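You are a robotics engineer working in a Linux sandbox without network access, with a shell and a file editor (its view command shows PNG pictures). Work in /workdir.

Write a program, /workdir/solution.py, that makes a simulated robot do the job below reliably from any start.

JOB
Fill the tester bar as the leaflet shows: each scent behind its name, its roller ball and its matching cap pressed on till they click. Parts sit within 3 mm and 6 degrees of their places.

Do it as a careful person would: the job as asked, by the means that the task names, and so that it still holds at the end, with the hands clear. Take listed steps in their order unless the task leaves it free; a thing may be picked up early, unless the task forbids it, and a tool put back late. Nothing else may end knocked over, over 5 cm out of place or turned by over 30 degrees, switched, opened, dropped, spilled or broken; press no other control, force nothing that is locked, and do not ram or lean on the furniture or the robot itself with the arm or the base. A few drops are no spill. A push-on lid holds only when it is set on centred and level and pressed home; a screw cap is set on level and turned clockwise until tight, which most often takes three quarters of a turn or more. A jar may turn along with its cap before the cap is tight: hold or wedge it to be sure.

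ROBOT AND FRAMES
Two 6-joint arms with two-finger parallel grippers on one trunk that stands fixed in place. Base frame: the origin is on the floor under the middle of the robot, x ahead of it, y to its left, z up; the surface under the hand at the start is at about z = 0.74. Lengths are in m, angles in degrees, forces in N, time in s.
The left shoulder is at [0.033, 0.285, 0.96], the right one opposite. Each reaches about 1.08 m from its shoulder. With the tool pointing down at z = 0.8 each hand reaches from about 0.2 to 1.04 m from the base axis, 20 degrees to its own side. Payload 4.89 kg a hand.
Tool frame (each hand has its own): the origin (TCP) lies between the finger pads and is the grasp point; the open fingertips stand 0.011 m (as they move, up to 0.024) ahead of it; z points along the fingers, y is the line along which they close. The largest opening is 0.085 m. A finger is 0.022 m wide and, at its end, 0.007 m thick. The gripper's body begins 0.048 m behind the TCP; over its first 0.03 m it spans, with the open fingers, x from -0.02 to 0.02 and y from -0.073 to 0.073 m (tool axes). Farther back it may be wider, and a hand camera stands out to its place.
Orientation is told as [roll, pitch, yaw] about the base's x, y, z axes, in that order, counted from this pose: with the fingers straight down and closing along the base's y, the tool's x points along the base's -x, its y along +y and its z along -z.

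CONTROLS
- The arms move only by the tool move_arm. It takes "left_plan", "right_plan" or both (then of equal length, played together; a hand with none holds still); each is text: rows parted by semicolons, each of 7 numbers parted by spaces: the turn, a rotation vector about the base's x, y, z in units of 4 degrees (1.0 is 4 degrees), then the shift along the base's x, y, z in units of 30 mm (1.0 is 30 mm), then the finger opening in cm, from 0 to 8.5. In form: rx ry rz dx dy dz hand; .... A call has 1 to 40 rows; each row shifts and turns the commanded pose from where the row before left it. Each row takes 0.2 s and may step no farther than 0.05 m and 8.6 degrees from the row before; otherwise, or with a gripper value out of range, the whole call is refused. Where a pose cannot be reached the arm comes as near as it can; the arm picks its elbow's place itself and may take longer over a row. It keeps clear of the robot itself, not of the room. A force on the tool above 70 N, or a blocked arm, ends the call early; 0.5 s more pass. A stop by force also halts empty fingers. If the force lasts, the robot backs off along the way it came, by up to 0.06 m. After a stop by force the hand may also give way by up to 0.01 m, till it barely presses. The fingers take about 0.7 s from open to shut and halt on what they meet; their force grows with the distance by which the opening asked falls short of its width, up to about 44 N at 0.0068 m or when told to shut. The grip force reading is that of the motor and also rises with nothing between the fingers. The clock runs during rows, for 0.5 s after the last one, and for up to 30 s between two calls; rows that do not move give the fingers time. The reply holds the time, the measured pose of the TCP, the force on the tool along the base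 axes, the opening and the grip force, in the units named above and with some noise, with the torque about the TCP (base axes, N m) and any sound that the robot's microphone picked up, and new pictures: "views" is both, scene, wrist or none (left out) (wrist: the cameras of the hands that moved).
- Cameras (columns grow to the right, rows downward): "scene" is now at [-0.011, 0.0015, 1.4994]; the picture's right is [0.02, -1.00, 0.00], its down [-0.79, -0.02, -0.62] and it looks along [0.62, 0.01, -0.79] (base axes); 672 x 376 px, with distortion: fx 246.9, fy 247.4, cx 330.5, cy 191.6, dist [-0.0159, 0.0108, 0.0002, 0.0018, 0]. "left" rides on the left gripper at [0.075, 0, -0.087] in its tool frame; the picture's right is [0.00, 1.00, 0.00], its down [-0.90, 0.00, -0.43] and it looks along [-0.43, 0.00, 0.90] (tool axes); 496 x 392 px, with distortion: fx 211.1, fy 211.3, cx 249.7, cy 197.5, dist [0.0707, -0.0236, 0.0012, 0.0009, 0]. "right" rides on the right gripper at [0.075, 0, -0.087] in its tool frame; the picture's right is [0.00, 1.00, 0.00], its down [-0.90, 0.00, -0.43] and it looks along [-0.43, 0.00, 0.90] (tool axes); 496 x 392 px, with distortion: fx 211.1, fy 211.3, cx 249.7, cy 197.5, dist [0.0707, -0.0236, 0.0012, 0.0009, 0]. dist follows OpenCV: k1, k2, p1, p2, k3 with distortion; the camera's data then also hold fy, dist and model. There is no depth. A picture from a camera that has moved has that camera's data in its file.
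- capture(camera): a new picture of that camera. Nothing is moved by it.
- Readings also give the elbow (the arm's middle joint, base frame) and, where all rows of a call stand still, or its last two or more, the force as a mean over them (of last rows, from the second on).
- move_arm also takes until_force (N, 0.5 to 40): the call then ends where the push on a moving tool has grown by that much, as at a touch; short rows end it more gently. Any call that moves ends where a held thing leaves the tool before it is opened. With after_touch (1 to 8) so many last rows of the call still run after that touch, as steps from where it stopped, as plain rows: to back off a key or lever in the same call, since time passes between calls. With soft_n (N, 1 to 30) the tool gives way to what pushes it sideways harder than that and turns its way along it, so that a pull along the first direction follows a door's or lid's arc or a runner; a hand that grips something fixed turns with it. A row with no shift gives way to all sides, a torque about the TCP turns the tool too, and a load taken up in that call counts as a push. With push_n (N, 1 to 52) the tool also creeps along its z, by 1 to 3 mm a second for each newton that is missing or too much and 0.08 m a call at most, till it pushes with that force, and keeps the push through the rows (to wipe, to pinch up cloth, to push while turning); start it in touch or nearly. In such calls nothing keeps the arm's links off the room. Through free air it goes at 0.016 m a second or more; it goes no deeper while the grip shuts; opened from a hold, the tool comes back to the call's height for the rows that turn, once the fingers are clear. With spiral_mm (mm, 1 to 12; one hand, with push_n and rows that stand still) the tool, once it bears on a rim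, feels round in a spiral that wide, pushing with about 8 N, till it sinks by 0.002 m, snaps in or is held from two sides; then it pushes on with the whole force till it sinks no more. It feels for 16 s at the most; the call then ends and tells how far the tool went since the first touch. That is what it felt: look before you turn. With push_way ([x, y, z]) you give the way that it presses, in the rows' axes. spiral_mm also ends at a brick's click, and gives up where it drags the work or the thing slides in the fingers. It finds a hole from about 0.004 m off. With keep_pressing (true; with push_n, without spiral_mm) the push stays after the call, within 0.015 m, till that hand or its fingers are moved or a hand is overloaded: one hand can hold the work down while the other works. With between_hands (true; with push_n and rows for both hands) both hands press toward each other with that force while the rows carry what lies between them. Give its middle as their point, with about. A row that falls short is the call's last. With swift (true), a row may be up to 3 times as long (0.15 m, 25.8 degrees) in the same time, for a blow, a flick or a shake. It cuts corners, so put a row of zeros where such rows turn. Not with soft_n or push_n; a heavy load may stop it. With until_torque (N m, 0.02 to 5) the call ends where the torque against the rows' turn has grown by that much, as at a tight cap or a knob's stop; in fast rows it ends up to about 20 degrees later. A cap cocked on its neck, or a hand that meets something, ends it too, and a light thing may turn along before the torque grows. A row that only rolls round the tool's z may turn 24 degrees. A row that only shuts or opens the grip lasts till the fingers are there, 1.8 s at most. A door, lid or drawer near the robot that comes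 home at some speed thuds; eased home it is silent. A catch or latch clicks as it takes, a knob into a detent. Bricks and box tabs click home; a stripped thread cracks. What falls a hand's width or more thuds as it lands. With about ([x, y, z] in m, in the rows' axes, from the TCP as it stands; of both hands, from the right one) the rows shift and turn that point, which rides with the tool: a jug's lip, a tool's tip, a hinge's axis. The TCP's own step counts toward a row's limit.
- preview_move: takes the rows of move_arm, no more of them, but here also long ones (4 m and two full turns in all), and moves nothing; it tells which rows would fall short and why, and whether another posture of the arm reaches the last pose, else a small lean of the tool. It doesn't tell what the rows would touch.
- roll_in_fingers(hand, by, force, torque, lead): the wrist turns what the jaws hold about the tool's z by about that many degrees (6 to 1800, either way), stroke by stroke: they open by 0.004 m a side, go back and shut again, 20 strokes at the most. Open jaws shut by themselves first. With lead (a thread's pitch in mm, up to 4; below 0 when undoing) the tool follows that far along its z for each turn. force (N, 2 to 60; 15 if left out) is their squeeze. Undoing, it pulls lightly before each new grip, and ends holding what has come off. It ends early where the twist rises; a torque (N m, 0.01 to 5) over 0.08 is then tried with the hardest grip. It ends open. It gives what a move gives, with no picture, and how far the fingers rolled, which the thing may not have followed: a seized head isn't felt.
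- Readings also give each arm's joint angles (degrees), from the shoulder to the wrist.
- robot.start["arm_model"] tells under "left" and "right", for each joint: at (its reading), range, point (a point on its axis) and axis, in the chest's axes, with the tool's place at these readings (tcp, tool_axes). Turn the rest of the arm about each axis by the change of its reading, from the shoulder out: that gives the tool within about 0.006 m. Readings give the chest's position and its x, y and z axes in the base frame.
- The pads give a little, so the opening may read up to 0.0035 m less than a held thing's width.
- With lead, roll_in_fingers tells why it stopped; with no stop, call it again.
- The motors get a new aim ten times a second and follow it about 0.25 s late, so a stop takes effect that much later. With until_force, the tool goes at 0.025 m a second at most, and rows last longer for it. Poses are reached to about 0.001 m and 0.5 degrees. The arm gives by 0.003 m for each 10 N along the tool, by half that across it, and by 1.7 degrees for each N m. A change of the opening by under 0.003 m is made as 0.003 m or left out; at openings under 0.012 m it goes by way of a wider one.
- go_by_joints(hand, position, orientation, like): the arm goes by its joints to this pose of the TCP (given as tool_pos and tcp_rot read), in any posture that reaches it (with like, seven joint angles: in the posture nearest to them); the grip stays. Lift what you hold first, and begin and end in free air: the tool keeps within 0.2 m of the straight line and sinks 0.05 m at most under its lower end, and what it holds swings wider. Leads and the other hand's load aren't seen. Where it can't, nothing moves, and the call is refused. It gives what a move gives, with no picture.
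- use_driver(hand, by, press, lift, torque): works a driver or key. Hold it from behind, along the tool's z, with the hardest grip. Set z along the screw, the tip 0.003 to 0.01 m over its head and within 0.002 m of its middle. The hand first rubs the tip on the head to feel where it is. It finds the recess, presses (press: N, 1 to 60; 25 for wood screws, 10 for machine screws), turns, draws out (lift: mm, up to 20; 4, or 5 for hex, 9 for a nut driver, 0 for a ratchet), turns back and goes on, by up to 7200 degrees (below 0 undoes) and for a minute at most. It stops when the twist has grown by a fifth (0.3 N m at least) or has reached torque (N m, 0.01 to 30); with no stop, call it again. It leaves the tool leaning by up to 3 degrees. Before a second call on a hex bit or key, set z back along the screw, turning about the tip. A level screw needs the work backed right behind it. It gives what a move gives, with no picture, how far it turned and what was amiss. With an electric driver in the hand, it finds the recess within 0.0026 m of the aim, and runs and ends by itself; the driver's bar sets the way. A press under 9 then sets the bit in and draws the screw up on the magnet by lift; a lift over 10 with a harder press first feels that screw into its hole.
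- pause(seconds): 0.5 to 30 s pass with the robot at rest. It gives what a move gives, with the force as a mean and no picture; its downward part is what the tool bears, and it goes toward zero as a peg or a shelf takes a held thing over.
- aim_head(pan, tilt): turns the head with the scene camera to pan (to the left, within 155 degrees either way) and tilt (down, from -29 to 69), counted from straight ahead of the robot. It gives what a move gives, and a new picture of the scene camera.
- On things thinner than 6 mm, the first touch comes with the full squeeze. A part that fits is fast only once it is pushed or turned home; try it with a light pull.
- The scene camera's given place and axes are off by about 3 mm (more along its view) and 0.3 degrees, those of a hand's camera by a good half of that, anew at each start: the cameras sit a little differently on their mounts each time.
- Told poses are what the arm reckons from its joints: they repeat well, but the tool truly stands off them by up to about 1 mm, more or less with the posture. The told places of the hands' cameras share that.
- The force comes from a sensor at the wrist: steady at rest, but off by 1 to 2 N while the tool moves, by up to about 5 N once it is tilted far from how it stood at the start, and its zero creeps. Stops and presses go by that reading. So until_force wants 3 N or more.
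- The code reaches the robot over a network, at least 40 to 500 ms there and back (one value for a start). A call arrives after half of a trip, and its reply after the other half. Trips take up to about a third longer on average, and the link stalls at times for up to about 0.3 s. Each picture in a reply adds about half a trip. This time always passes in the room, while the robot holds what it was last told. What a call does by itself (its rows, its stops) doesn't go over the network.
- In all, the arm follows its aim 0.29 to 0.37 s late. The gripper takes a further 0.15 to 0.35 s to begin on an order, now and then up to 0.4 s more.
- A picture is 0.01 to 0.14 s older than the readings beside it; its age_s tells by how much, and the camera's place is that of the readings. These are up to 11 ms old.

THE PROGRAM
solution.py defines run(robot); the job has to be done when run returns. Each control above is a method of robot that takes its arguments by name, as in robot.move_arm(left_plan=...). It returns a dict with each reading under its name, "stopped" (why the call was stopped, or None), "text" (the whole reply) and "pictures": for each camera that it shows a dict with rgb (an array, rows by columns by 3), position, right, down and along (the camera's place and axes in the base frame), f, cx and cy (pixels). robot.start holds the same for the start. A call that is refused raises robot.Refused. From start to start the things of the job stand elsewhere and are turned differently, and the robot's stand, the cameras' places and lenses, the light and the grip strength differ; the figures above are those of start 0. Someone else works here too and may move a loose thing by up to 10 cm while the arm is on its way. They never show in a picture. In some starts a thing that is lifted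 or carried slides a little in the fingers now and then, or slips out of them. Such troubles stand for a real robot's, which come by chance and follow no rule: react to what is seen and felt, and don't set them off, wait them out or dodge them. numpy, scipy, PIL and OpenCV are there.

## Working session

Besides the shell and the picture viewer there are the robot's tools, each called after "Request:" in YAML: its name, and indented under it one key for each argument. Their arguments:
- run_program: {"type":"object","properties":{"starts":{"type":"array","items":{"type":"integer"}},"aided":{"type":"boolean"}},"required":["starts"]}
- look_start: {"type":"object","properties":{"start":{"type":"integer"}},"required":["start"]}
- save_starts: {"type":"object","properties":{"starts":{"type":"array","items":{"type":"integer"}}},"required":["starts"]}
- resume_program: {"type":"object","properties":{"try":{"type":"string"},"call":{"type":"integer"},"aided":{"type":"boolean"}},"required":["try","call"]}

Start 0 reads:
time_s: 0.0
left_tool_pos: [0.5275, 0.1885, 0.9967]
left_tcp_rot: [-0.1, 0.1, 0.0]
left_ft_force: [0.0, 0.0, 0.0]
left_moment: [0.0, 0.0, 0.0]
left_gripper_width: 0.0852
left_grip_force: 0.0
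left_joint angles: [11.4, 5.4, 0.0, 106.2, 111.5, 89.9, 11.4]
left_elbow: [0.098, 0.405, 1.383]
right_tool_pos: [0.5726, -0.2021, 1.0251]
right_tcp_rot: [0.1, 0.1, -0.1]
right_ft_force: [0.0, 0.0, 0.0]
right_moment: [0.0, 0.0, 0.0]
right_gripper_width: 0.0852
right_grip_force: 0.1
right_joint angles: [9.1, 8.8, 0.0, 97.8, 106.6, 89.9, 9.1]
right_elbow: [0.1229, -0.4028, 1.38]
chest position: [-0.0001, -0.0, 0.9601]
chest axes: [[1.0, 0.0, 0.0], [0.0, 1.0, 0.0], [0.0, 0.0, 1.0]]
head pan, tilt: [1.1, 52.0]
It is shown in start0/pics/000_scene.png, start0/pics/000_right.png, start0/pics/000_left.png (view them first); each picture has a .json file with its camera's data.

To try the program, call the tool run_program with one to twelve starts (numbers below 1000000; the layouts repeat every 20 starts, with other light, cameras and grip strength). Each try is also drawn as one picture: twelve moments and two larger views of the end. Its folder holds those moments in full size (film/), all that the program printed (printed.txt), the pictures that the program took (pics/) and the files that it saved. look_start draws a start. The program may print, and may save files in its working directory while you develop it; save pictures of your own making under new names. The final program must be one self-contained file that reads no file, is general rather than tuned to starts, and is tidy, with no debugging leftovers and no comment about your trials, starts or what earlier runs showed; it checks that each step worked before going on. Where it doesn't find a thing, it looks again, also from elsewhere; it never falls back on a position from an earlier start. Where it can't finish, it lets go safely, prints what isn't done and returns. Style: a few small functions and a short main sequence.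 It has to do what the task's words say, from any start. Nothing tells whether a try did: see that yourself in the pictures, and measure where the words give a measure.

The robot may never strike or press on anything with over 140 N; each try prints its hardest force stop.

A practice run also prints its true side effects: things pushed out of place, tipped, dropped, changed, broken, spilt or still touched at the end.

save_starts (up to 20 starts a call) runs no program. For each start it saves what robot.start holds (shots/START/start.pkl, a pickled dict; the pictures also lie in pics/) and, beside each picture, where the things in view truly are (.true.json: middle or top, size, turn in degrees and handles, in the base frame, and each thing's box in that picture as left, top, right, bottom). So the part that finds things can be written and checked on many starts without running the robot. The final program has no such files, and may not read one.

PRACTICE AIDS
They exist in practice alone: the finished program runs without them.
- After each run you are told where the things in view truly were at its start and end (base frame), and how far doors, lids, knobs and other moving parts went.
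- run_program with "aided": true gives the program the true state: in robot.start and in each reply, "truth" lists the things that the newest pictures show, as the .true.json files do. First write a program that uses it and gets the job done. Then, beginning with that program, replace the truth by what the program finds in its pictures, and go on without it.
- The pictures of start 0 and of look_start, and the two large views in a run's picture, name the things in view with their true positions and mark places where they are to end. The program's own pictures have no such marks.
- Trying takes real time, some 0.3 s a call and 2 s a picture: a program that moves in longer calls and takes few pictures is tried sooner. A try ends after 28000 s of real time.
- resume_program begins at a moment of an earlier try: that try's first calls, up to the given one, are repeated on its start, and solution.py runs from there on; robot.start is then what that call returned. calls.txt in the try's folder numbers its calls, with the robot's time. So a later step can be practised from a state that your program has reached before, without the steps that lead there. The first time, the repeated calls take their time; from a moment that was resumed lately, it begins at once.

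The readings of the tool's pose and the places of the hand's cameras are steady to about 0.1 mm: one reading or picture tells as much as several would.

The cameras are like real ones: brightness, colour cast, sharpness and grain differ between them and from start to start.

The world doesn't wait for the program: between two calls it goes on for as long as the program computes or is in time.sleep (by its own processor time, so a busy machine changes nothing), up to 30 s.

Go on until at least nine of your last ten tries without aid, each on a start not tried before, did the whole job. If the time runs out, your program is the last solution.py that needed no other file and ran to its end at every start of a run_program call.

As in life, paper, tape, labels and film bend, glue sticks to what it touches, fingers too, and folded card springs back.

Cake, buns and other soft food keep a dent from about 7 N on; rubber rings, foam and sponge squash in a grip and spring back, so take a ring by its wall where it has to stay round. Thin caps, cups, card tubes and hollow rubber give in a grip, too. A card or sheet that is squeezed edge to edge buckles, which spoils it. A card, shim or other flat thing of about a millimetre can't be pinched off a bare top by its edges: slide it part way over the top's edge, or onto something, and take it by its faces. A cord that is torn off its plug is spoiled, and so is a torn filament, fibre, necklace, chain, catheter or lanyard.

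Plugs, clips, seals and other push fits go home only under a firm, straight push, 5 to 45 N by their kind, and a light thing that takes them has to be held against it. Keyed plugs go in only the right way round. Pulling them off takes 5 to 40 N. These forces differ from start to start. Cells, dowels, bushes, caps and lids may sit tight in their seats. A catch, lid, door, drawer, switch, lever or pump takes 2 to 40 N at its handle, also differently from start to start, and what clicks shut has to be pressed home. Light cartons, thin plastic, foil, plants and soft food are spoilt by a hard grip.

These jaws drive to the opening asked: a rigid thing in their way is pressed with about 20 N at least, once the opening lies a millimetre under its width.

```bash
cd /workdir; ls -laR . | head -50; cat start0/pics/*.json; nproc; python3 -c "import cv2, scipy, numpy; print(cv2.__version__, scipy.__version__, numpy.__version__)"
```

```text
.:
total 16
drwxr-xr-x  4 agent agent 4096 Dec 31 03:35 .
drwxr-xr-x 22 root  root  4096 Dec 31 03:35 ..
drwxr-xr-x  2 agent agent 4096 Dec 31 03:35 pics
drwxr-xr-x  3 agent agent 4096 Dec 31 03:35 start0

./pics:
total 8
drwxr-xr-x 2 agent agent 4096 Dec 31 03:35 .
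drwxr-xr-x 4 agent agent 4096 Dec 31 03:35 ..

./start0:
total 12
drwxr-xr-x 3 agent agent 4096 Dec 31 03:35 .
drwxr-xr-x 4 agent agent 4096 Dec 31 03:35 ..
drwxr-xr-x 2 agent agent 4096 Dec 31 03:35 pics

./start0/pics:
total 944
drwxr-xr-x 2 agent agent   4096 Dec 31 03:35 .
drwxr-xr-x 3 agent agent   4096 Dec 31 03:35 ..
-rw-r--r-- 1 agent agent    275 Jan  1  1970 000_left.json
-rw-r--r-- 1 agent agent 299239 Jan  1  1970 000_left.png
-rw-r--r-- 1 agent agent    275 Jan  1  1970 000_right.json
-rw-r--r-- 1 agent agent 263311 Jan  1  1970 000_right.png
-rw-r--r-- 1 agent agent    276 Jan  1  1970 000_scene.json
-rw-r--r-- 1 agent agent 376745 Jan  1  1970 000_scene.png
{"position": [0.4521, 0.1879, 1.0832], "right": [-0.0012, 1.0, -0.0008], "down": [0.9031, 0.0014, 0.4294], "along": [0.4294, -0.0003, -0.9031], "f": 211.1, "cx": 249.7, "cy": 197.5, "fy": 211.3, "dist": [0.0707, -0.0236, 0.0012, 0.0009, 0], "model": "radial", "age_s": 0.037}{"position": [0.4979, -0.2022, 1.1129], "right": [-0.0003, 1.0, 0.0013], "down": [0.9034, -0.0003, 0.4288], "along": [0.4288, 0.0013, -0.9034], "f": 211.1, "cx": 249.7, "cy": 197.5, "fy": 211.3, "dist": [0.0707, -0.0236, 0.0012, 0.0009, 0], "model": "radial", "age_s": 0.026}{"position": [-0.011, 0.0015, 1.4994], "right": [0.0198, -0.9998, 0.0], "down": [-0.7882, -0.0156, -0.6152], "along": [0.6151, 0.0122, -0.7883], "f": 246.9, "cx": 330.5, "cy": 191.6, "fy": 247.4, "dist": [-0.0159, 0.0108, 0.0002, 0.0018, 0], "model": "radial", "age_s": 0.044}2
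4.12.0 1.16.1 2.3.5
```

View /workdir/start0/pics/000_scene.png

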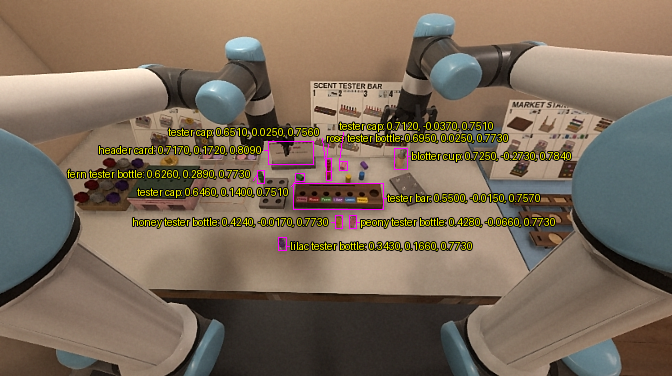

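View /workdir/start0/pics/000_right.png

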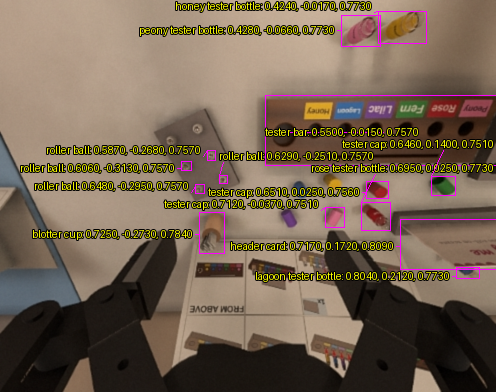

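View /workdir/start0/pics/000_left.png

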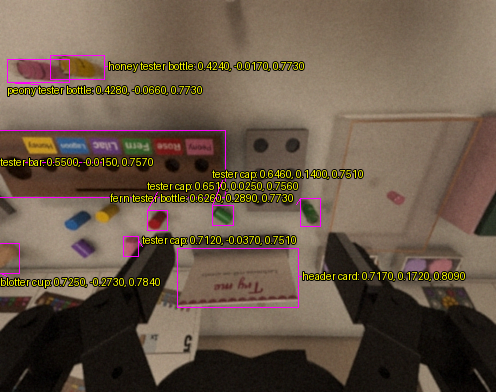

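Request:
save_starts:
  starts: [0,1,2,3,4,5,6,7,8,9,10,11,12,13,14,15,16,17,18,19]

```text
shots/0: start.pkl, pics/000_scene.true.json, pics/000_right.true.json, pics/000_left.true.json
shots/1: start.pkl, pics/000_scene.true.json, pics/000_right.true.json, pics/000_left.true.json
shots/2: start.pkl, pics/000_scene.true.json, pics/000_right.true.json, pics/000_left.true.json
shots/3: start.pkl, pics/000_scene.true.json, pics/000_right.true.json, pics/000_left.true.json
shots/4: start.pkl, pics/000_scene.true.json, pics/000_right.true.json, pics/000_left.true.json
shots/5: start.pkl, pics/000_scene.true.json, pics/000_right.true.json, pics/000_left.true.json
shots/6: start.pkl, pics/000_scene.true.json, pics/000_right.true.json, pics/000_left.true.json
shots/7: start.pkl, pics/000_scene.true.json, pics/000_right.true.json, pics/000_left.true.json
shots/8: start.pkl, pics/000_scene.true.json, pics/000_right.true.json, pics/000_left.true.json
shots/9: start.pkl, pics/000_scene.true.json, pics/000_right.true.json, pics/000_left.true.json
shots/10: start.pkl, pics/000_scene.true.json, pics/000_right.true.json, pics/000_left.true.json
shots/11: start.pkl, pics/000_scene.true.json, pics/000_right.true.json, pics/000_left.true.json
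shots/12: start.pkl, pics/000_scene.true.json, pics/000_right.true.json, pics/000_left.true.json
shots/13: start.pkl, pics/000_scene.true.json, pics/000_right.true.json, pics/000_left.true.json
shots/14: start.pkl, pics/000_scene.true.json, pics/000_right.true.json, pics/000_left.true.json
shots/15: start.pkl, pics/000_scene.true.json, pics/000_right.true.json, pics/000_left.true.json
shots/16: start.pkl, pics/000_scene.true.json, pics/000_right.true.json, pics/000_left.true.json
shots/17: start.pkl, pics/000_scene.true.json, pics/000_right.true.json, pics/000_left.true.json
shots/18: start.pkl, pics/000_scene.true.json, pics/000_right.true.json, pics/000_left.true.json
shots/19: start.pkl, pics/000_scene.true.json, pics/000_right.true.json, pics/000_left.true.json
```

Request:
look_start:
  start: 0

```text
time_s: 0.0
left_tool_pos: [0.5275, 0.1885, 0.9967]
left_tcp_rot: [-0.1, 0.1, 0.0]
left_ft_force: [0.0, 0.0, 0.0]
left_moment: [0.0, 0.0, 0.0]
left_gripper_width: 0.0852
left_grip_force: 0.0
left_joint angles: [11.4, 5.4, 0.0, 106.2, 111.5, 89.9, 11.4]
left_elbow: [0.098, 0.405, 1.383]
right_tool_pos: [0.5726, -0.2021, 1.0251]
right_tcp_rot: [0.1, 0.1, -0.1]
right_ft_force: [0.0, 0.0, 0.0]
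right_moment: [0.0, 0.0, 0.0]
right_gripper_width: 0.0852
right_grip_force: 0.1
right_joint angles: [9.1, 8.8, 0.0, 97.8, 106.6, 89.9, 9.1]
right_elbow: [0.1229, -0.4028, 1.38]
chest position: [-0.0001, -0.0, 0.9601]
chest axes: [[1.0, 0.0, 0.0], [0.0, 1.0, 0.0], [0.0, 0.0, 1.0]]
head pan, tilt: [1.1, 52.0]
pictures: runs/002_start0/pics/000_scene.png, runs/002_start0/pics/000_right.png, runs/002_start0/pics/000_left.png
```

```bash
cd /workdir; ls shots/0 shots/0/pics; for c in scene left right; do python3 -c "
import json
d=json.load(open('shots/0/pics/000_$c.true.json'))
print(type(d))
for t in (d if isinstance(d,list) else d.items()): print(t)
"; echo; done; python3 -c "
import pickle
d=pickle.load(open('shots/0/start.pkl','rb'))
for k,v in d.items():
    if k=='pictures':
        for c,p in v.items(): print(c,{a:(b if a!='rgb' else b.shape) for a,b in p.items()})
    else: print(k,repr(v))
"
```

```text
shots/0:
pics
start.pkl

shots/0/pics:
000_left.json
000_left.png
000_left.true.json
000_right.json
000_right.png
000_right.true.json
000_scene.json
000_scene.png
000_scene.true.json
<class 'dict'>
('time_s', 0.0)
('things', [{'name': 'tester bar', 'centre': [0.55, -0.015, 0.757], 'size': [0.324, 0.096, 0.034], 'yaw': -90.0, 'tilt': 0, 'foot_top_z': [0.74, 0.774], 'box': [293, 183, 383, 209]}, {'name': 'peony tester bottle', 'centre': [0.428, -0.066, 0.773], 'size': [0.02, 0.02, 0.066], 'yaw': 170.0, 'tilt': 0, 'foot_top_z': [0.74, 0.806], 'box': [349, 215, 356, 228]}, {'name': 'rose tester bottle', 'centre': [0.695, 0.025, 0.773], 'size': [0.02, 0.02, 0.066], 'yaw': -100.0, 'tilt': 0, 'foot_top_z': [0.74, 0.806], 'box': [326, 158, 331, 171]}, {'name': 'fern tester bottle', 'centre': [0.626, 0.289, 0.773], 'size': [0.02, 0.02, 0.066], 'yaw': 59.0, 'tilt': 0, 'foot_top_z':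 [0.74, 0.806], 'box': [257, 170, 264, 183]}, {'name': 'lilac tester bottle', 'centre': [0.343, 0.166, 0.773], 'size': [0.02, 0.02, 0.066], 'yaw': 29.0, 'tilt': 0, 'foot_top_z': [0.74, 0.806], 'box': [278, 237, 286, 250]}, {'name': 'lagoon tester bottle', 'centre': [0.804, 0.212, 0.773], 'size': [0.02, 0.02, 0.066], 'yaw': 34.0, 'tilt': 0, 'foot_top_z': [0.74, 0.806]}, {'name': 'honey tester bottle', 'centre': [0.424, -0.017, 0.773], 'size': [0.02, 0.02, 0.066], 'yaw': -121.0, 'tilt': 0, 'foot_top_z': [0.74, 0.806], 'box': [335, 215, 342, 228]}, {'name': 'blotter cup', 'centre': [0.725, -0.273, 0.784], 'size': [0.034, 0.034, 0.089], 'yaw': -141.0, 'tilt': 0, 'foot_top_z': [0.74, 0.829], 'box': [394, 148, 407, 169]}, {'name': 'header card', 'centre': [0.717, 0.172, 0.809], 'size': [0.17, 0.003, 0.13], 'yaw': -86.0, 'tilt': 2, 'foot_top_z': [0.744, 0.874], 'box': [268, 141, 313, 164]}, {'name': 'roller ball', 'centre': [0.629, -0.251, 0.757], 'size': [0.013, 0.013, 0.023], 'yaw': -67.0, 'tilt': 0, 'foot_top_z': [0.746, 0.769]}, {'name': 'tester cap', 'centre': [0.712, -0.037, 0.751], 'size': [0.022, 0.022, 0.032], 'yaw': -18.0, 'tilt': 90, 'foot_top_z': [0.74, 0.762], 'box': [339, 161, 347, 170]}, {'name': 'roller ball', 'centre': [0.648, -0.295, 0.757], 'size': [0.013, 0.013, 0.023], 'yaw': -67.0, 'tilt': 0, 'foot_top_z': [0.746, 0.769]}, {'name': 'tester cap', 'centre': [0.651, 0.025, 0.756], 'size': [0.022, 0.022, 0.032], 'yaw': -87.0, 'tilt': 0, 'foot_top_z': [0.74, 0.772], 'box': [326, 171, 331, 180]}, {'name': 'roller ball', 'centre': [0.587, -0.268, 0.757], 'size': [0.013, 0.013, 0.023], 'yaw': -67.0, 'tilt': 0, 'foot_top_z': [0.746, 0.769]}, {'name': 'tester cap', 'centre': [0.646, 0.14, 0.751], 'size': [0.022, 0.022, 0.032], 'yaw': -129.0, 'tilt': 90, 'foot_top_z':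 [0.74, 0.762], 'box': [295, 173, 304, 181]}, {'name': 'roller ball', 'centre': [0.606, -0.313, 0.757], 'size': [0.013, 0.013, 0.023], 'yaw': -67.0, 'tilt': 0, 'foot_top_z': [0.746, 0.769]}])

<class 'dict'>
('time_s', 0.0)
('things', [{'name': 'tester bar', 'centre': [0.55, -0.015, 0.757], 'size': [0.324, 0.096, 0.034], 'yaw': -90.0, 'tilt': 0, 'foot_top_z': [0.74, 0.774], 'box': [-6, 130, 225, 197]}, {'name': 'peony tester bottle', 'centre': [0.428, -0.066, 0.773], 'size': [0.02, 0.02, 0.066], 'yaw': 170.0, 'tilt': 0, 'foot_top_z': [0.74, 0.806], 'box': [7, 59, 69, 82]}, {'name': 'rose tester bottle', 'centre': [0.695, 0.025, 0.773], 'size': [0.02, 0.02, 0.066], 'yaw': -100.0, 'tilt': 0, 'foot_top_z': [0.74, 0.806]}, {'name': 'fern tester bottle', 'centre': [0.626, 0.289, 0.773], 'size': [0.02, 0.02, 0.066], 'yaw': 59.0, 'tilt': 0, 'foot_top_z': [0.74, 0.806], 'box': [300, 198, 320, 226]}, {'name': 'lilac tester bottle', 'centre': [0.343, 0.166, 0.773], 'size': [0.02, 0.02, 0.066], 'yaw': 29.0, 'tilt': 0, 'foot_top_z': [0.74, 0.806]}, {'name': 'lagoon tester bottle', 'centre': [0.804, 0.212, 0.773], 'size': [0.02, 0.02, 0.066], 'yaw': 34.0, 'tilt': 0, 'foot_top_z': [0.74, 0.806]}, {'name': 'honey tester bottle', 'centre': [0.424, -0.017, 0.773], 'size': [0.02, 0.02, 0.066], 'yaw': -121.0, 'tilt': 0, 'foot_top_z': [0.74, 0.806], 'box': [50, 55, 104, 79]}, {'name': 'blotter cup', 'centre': [0.725, -0.273, 0.784], 'size': [0.034, 0.034, 0.089], 'yaw': -141.0, 'tilt': 0, 'foot_top_z': [0.74, 0.829], 'box': [-6, 243, 19, 273]}, {'name': 'header card', 'centre': [0.717, 0.172, 0.809], 'size': [0.17, 0.003, 0.13], 'yaw': -86.0, 'tilt': 2, 'foot_top_z': [0.744, 0.874], 'box': [177, 248, 298, 307]}, {'name': 'roller ball', 'centre': [0.629, -0.251, 0.757], 'size': [0.013, 0.013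, 0.023], 'yaw': -67.0, 'tilt': 0, 'foot_top_z': [0.746, 0.769]}, {'name': 'tester cap', 'centre': [0.712, -0.037, 0.751], 'size': [0.022, 0.022, 0.032], 'yaw': -18.0, 'tilt': 90, 'foot_top_z': [0.74, 0.762], 'box': [123, 236, 138, 256]}, {'name': 'roller ball', 'centre': [0.648, -0.295, 0.757], 'size': [0.013, 0.013, 0.023], 'yaw': -67.0, 'tilt': 0, 'foot_top_z': [0.746, 0.769]}, {'name': 'tester cap', 'centre': [0.651, 0.025, 0.756], 'size': [0.022, 0.022, 0.032], 'yaw': -87.0, 'tilt': 0, 'foot_top_z': [0.74, 0.772], 'box': [147, 210, 167, 230]}, {'name': 'roller ball', 'centre': [0.587, -0.268, 0.757], 'size': [0.013, 0.013, 0.023], 'yaw': -67.0, 'tilt': 0, 'foot_top_z': [0.746, 0.769]}, {'name': 'tester cap', 'centre': [0.646, 0.14, 0.751], 'size': [0.022, 0.022, 0.032], 'yaw': -129.0, 'tilt': 90, 'foot_top_z': [0.74, 0.762], 'box': [212, 205, 233, 225]}, {'name': 'roller ball', 'centre': [0.606, -0.313, 0.757], 'size': [0.013, 0.013, 0.023], 'yaw': -67.0, 'tilt': 0, 'foot_top_z': [0.746, 0.769]}])

<class 'dict'>
('time_s', 0.0)
('things', [{'name': 'tester bar', 'centre': [0.55, -0.015, 0.757], 'size': [0.324, 0.096, 0.034], 'yaw': -90.0, 'tilt': 0, 'foot_top_z': [0.74, 0.774], 'box': [265, 95, 502, 165]}, {'name': 'peony tester bottle', 'centre': [0.428, -0.066, 0.773], 'size': [0.02, 0.02, 0.066], 'yaw': 170.0, 'tilt': 0, 'foot_top_z': [0.74, 0.806], 'box': [341, 15, 380, 46]}, {'name': 'rose tester bottle', 'centre': [0.695, 0.025, 0.773], 'size': [0.02, 0.02, 0.066], 'yaw': -100.0, 'tilt': 0, 'foot_top_z': [0.74, 0.806], 'box': [361, 202, 390, 230]}, {'name': 'fern tester bottle', 'centre': [0.626, 0.289, 0.773], 'size': [0.02, 0.02, 0.066], 'yaw': 59.0, 'tilt': 0, 'foot_top_z': [0.74, 0.806]}, {'name': 'lilac tester bottle', 'centre': [0.343, 0.166, 0.773], 'size':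 [0.02, 0.02, 0.066], 'yaw': 29.0, 'tilt': 0, 'foot_top_z': [0.74, 0.806]}, {'name': 'lagoon tester bottle', 'centre': [0.804, 0.212, 0.773], 'size': [0.02, 0.02, 0.066], 'yaw': 34.0, 'tilt': 0, 'foot_top_z': [0.74, 0.806], 'box': [456, 267, 479, 278]}, {'name': 'honey tester bottle', 'centre': [0.424, -0.017, 0.773], 'size': [0.02, 0.02, 0.066], 'yaw': -121.0, 'tilt': 0, 'foot_top_z': [0.74, 0.806], 'box': [378, 11, 426, 43]}, {'name': 'blotter cup', 'centre': [0.725, -0.273, 0.784], 'size': [0.034, 0.034, 0.089], 'yaw': -141.0, 'tilt': 0, 'foot_top_z': [0.74, 0.829], 'box': [199, 212, 224, 253]}, {'name': 'header card', 'centre': [0.717, 0.172, 0.809], 'size': [0.17, 0.003, 0.13], 'yaw': -86.0, 'tilt': 2, 'foot_top_z': [0.744, 0.874], 'box': [400, 219, 507, 269]}, {'name': 'roller ball', 'centre': [0.629, -0.251, 0.757], 'size': [0.013, 0.013, 0.023], 'yaw': -67.0, 'tilt': 0, 'foot_top_z': [0.746, 0.769], 'box': [219, 175, 227, 183]}, {'name': 'tester cap', 'centre': [0.712, -0.037, 0.751], 'size': [0.022, 0.022, 0.032], 'yaw': -18.0, 'tilt': 90, 'foot_top_z': [0.74, 0.762], 'box': [325, 207, 344, 227]}, {'name': 'roller ball', 'centre': [0.648, -0.295, 0.757], 'size': [0.013, 0.013, 0.023], 'yaw': -67.0, 'tilt': 0, 'foot_top_z': [0.746, 0.769], 'box': [195, 184, 204, 193]}, {'name': 'tester cap', 'centre': [0.651, 0.025, 0.756], 'size': [0.022, 0.022, 0.032], 'yaw': -87.0, 'tilt': 0, 'foot_top_z': [0.74, 0.772], 'box': [366, 181, 388, 198]}, {'name': 'roller ball', 'centre': [0.587, -0.268, 0.757], 'size': [0.013, 0.013, 0.023], 'yaw': -67.0, 'tilt': 0, 'foot_top_z': [0.746, 0.769], 'box': [207, 150, 215, 160]}, {'name': 'tester cap', 'centre': [0.646, 0.14, 0.751], 'size': [0.022, 0.022, 0.032], 'yaw': -129.0, 'tilt': 90, 'foot_top_z': [0.74, 0.762], 'box': [431, 176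, 455, 195]}, {'name': 'roller ball', 'centre': [0.606, -0.313, 0.757], 'size': [0.013, 0.013, 0.023], 'yaw': -67.0, 'tilt': 0, 'foot_top_z': [0.746, 0.769], 'box': [181, 161, 191, 170]}])

stopped None
text 'time_s: 0.0\nleft_tool_pos: [0.5275, 0.1885, 0.9967]\nleft_tcp_rot: [-0.1, 0.1, 0.0]\nleft_ft_force: [0.0, 0.0, 0.0]\nleft_moment: [0.0, 0.0, 0.0]\nleft_gripper_width: 0.0852\nleft_grip_force: 0.0\nleft_joint angles: [11.4, 5.4, 0.0, 106.2, 111.5, 89.9, 11.4]\nleft_elbow: [0.098, 0.405, 1.383]\nright_tool_pos: [0.5726, -0.2021, 1.0251]\nright_tcp_rot: [0.1, 0.1, -0.1]\nright_ft_force: [0.0, 0.0, 0.0]\nright_moment: [0.0, 0.0, 0.0]\nright_gripper_width: 0.0852\nright_grip_force: 0.1\nright_joint angles: [9.1, 8.8, 0.0, 97.8, 106.6, 89.9, 9.1]\nright_elbow: [0.1229, -0.4028, 1.38]\nchest position: [-0.0001, -0.0, 0.9601]\nchest axes: [[1.0, 0.0, 0.0], [0.0, 1.0, 0.0], [0.0, 0.0, 1.0]]\nhead pan, tilt: [1.1, 52.0]'
time_s 0.0
left_tool_pos [0.5275, 0.1885, 0.9967]
left_tcp_rot [-0.1, 0.1, 0.0]
left_ft_force [0.0, 0.0, 0.0]
left_moment [0.0, 0.0, 0.0]
left_gripper_width 0.0852
left_grip_force 0.0
left_joint angles [11.4, 5.4, 0.0, 106.2, 111.5, 89.9, 11.4]
left_elbow [0.098, 0.405, 1.383]
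right_tool_pos [0.5726, -0.2021, 1.0251]
right_tcp_rot [0.1, 0.1, -0.1]
right_ft_force [0.0, 0.0, 0.0]
right_moment [0.0, 0.0, 0.0]
right_gripper_width 0.0852
right_grip_force 0.1
right_joint angles [9.1, 8.8, 0.0, 97.8, 106.6, 89.9, 9.1]
right_elbow [0.1229, -0.4028, 1.38]
chest position [-0.0001, -0.0, 0.9601]
chest axes [[1.0, 0.0, 0.0], [0.0, 1.0, 0.0], [0.0, 0.0, 1.0]]
head pan, tilt [1.1, 52.0]
scene {'position': array([-0.011 ,  0.0015,  1.4994]), 'right': array([ 0.0198, -0.9998,  0.    ]), 'down': array([-0.7882, -0.0156, -0.6152]), 'along': array([ 0.6151,  0.0122, -0.7883]), 'f': 246.9, 'cx': 330.5, 'cy': 191.6, 'fy': 247.4, 'dist': array([-0.0159,  0.0108,  0.0002,  0.0018,  0.    ]), 'model': 'radial', 'age_s': 0.044, 'rgb': (376, 672, 3)}
right {'position': array([ 0.4979, -0.2022,  1.1129]), 'right': array([-3.0e-04,  1.0e+00,  1.3e-03]), 'down': array([ 9.034e-01, -3.000e-04,  4.288e-01]), 'along': array([ 0.4288,  0.0013, -0.9034]), 'f': 211.1, 'cx': 249.7, 'cy': 197.5, 'fy': 211.3, 'dist': array([ 0.0707, -0.0236,  0.0012,  0.0009,  0.    ]), 'model': 'radial', 'age_s': 0.026, 'rgb': (392, 496, 3)}
left {'position': array([0.4521, 0.1879, 1.0832]), 'right': array([-1.2e-03,  1.0e+00, -8.0e-04]), 'down': array([0.9031, 0.0014, 0.4294]), 'along': array([ 4.294e-01, -3.000e-04, -9.031e-01]), 'f': 211.1, 'cx': 249.7, 'cy': 197.5, 'fy': 211.3, 'dist': array([ 0.0707, -0.0236,  0.0012,  0.0009,  0.    ]), 'model': 'radial', 'age_s': 0.037, 'rgb': (392, 496, 3)}
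arm_model {'left': {'at': [11.42, 5.36, 0.0, 106.23, 111.54, 89.93, 11.41], 'range': [[-170.0, 170.0], [-95.0, 112.0], [0.0, 0.0], [2.0, 164.0], [-66.0, 273.0], [-170.0, 170.0], [-175.0, 175.0]], 'point': [[0.06, 0.42, 0.0], [0.0327, 0.2847, 0.0], [0.0327, 0.2847, 0.0], [0.0975, 0.4053, 0.4231], [0.4548, 0.3331, 0.2789], [0.4297, 0.2086, 0.2789], [0.5276, 0.1888, 0.1788]], 'axis': [[0.0, 0.0, -1.0], [0.1979, 0.9802, 0.0], [0.0, 0.0, 0.0], [0.1979, 0.9802, 0.0], [-0.1979, -0.9802, 0.0], [0.9802, -0.1979, -0.0009], [0.0012, 0.001, 1.0]], 'slides': [False, False, False, False, False, False, False], 'tcp': [0.5274, 0.1886, 0.0367], 'tool_axes': [[-1.0, 0.0001, 0.0012], [0.0001, 1.0, -0.001], [-0.0012, -0.001, -1.0]]}, 'right': {'at': [9.08, 8.84, 0.0, 97.84, 106.6, 89.92, 9.13], 'range': [[-170.0, 170.0], [-95.0, 112.0], [0.0, 0.0], [2.0, 164.0], [-66.0, 273.0], [-170.0, 170.0], [-175.0, 175.0]], 'point': [[0.06, -0.42, 0.0], [0.0382, -0.2837, 0.0], [0.0382, -0.2837, 0.0], [0.1234, -0.4028, 0.4199], [0.4942, -0.3436, 0.3074], [0.4742, -0.2181, 0.3074], [0.5727, -0.2023, 0.2072]], 'axis': [[0.0, 0.0, 1.0], [-0.1577, 0.9875, 0.0], [0.0, 0.0, 0.0], [-0.1577, 0.9875, 0.0], [0.1577, -0.9875, 0.0], [-0.9875, -0.1577, 0.0016], [-0.0018, 0.0012, -1.0]], 'slides': [False, False, False, False, False, False, False], 'tcp': [0.5725, -0.2021, 0.0652], 'tool_axes': [[-1.0, 0.0009, 0.0018], [0.0009, 1.0, 0.0012], [-0.0018, 0.0012, -1.0]]}}
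```

```bash
cd /workdir; mkdir -p dev; cat > dev/up.py <<'E'
import sys,cv2
p=sys.argv[1]; im=cv2.imread(p)
if len(sys.argv)>4:
    x0,y0,x1,y1=map(int,sys.argv[4:8]); im=im[y0:y1,x0:x1]
s=float(sys.argv[3])
cv2.imwrite(sys.argv[2],cv2.resize(im,None,fx=s,fy=s,interpolation=cv2.INTER_CUBIC))
E
python3 dev/up.py shots/0/pics/000_scene.png dev/a.png 4 200 60 480 280; python3 dev/up.py shots/0/pics/000_right.png dev/b.png 2.5;  python3 dev/up.py shots/0/pics/000_left.png dev/c.png 2.5
```

```text
(no output)
```

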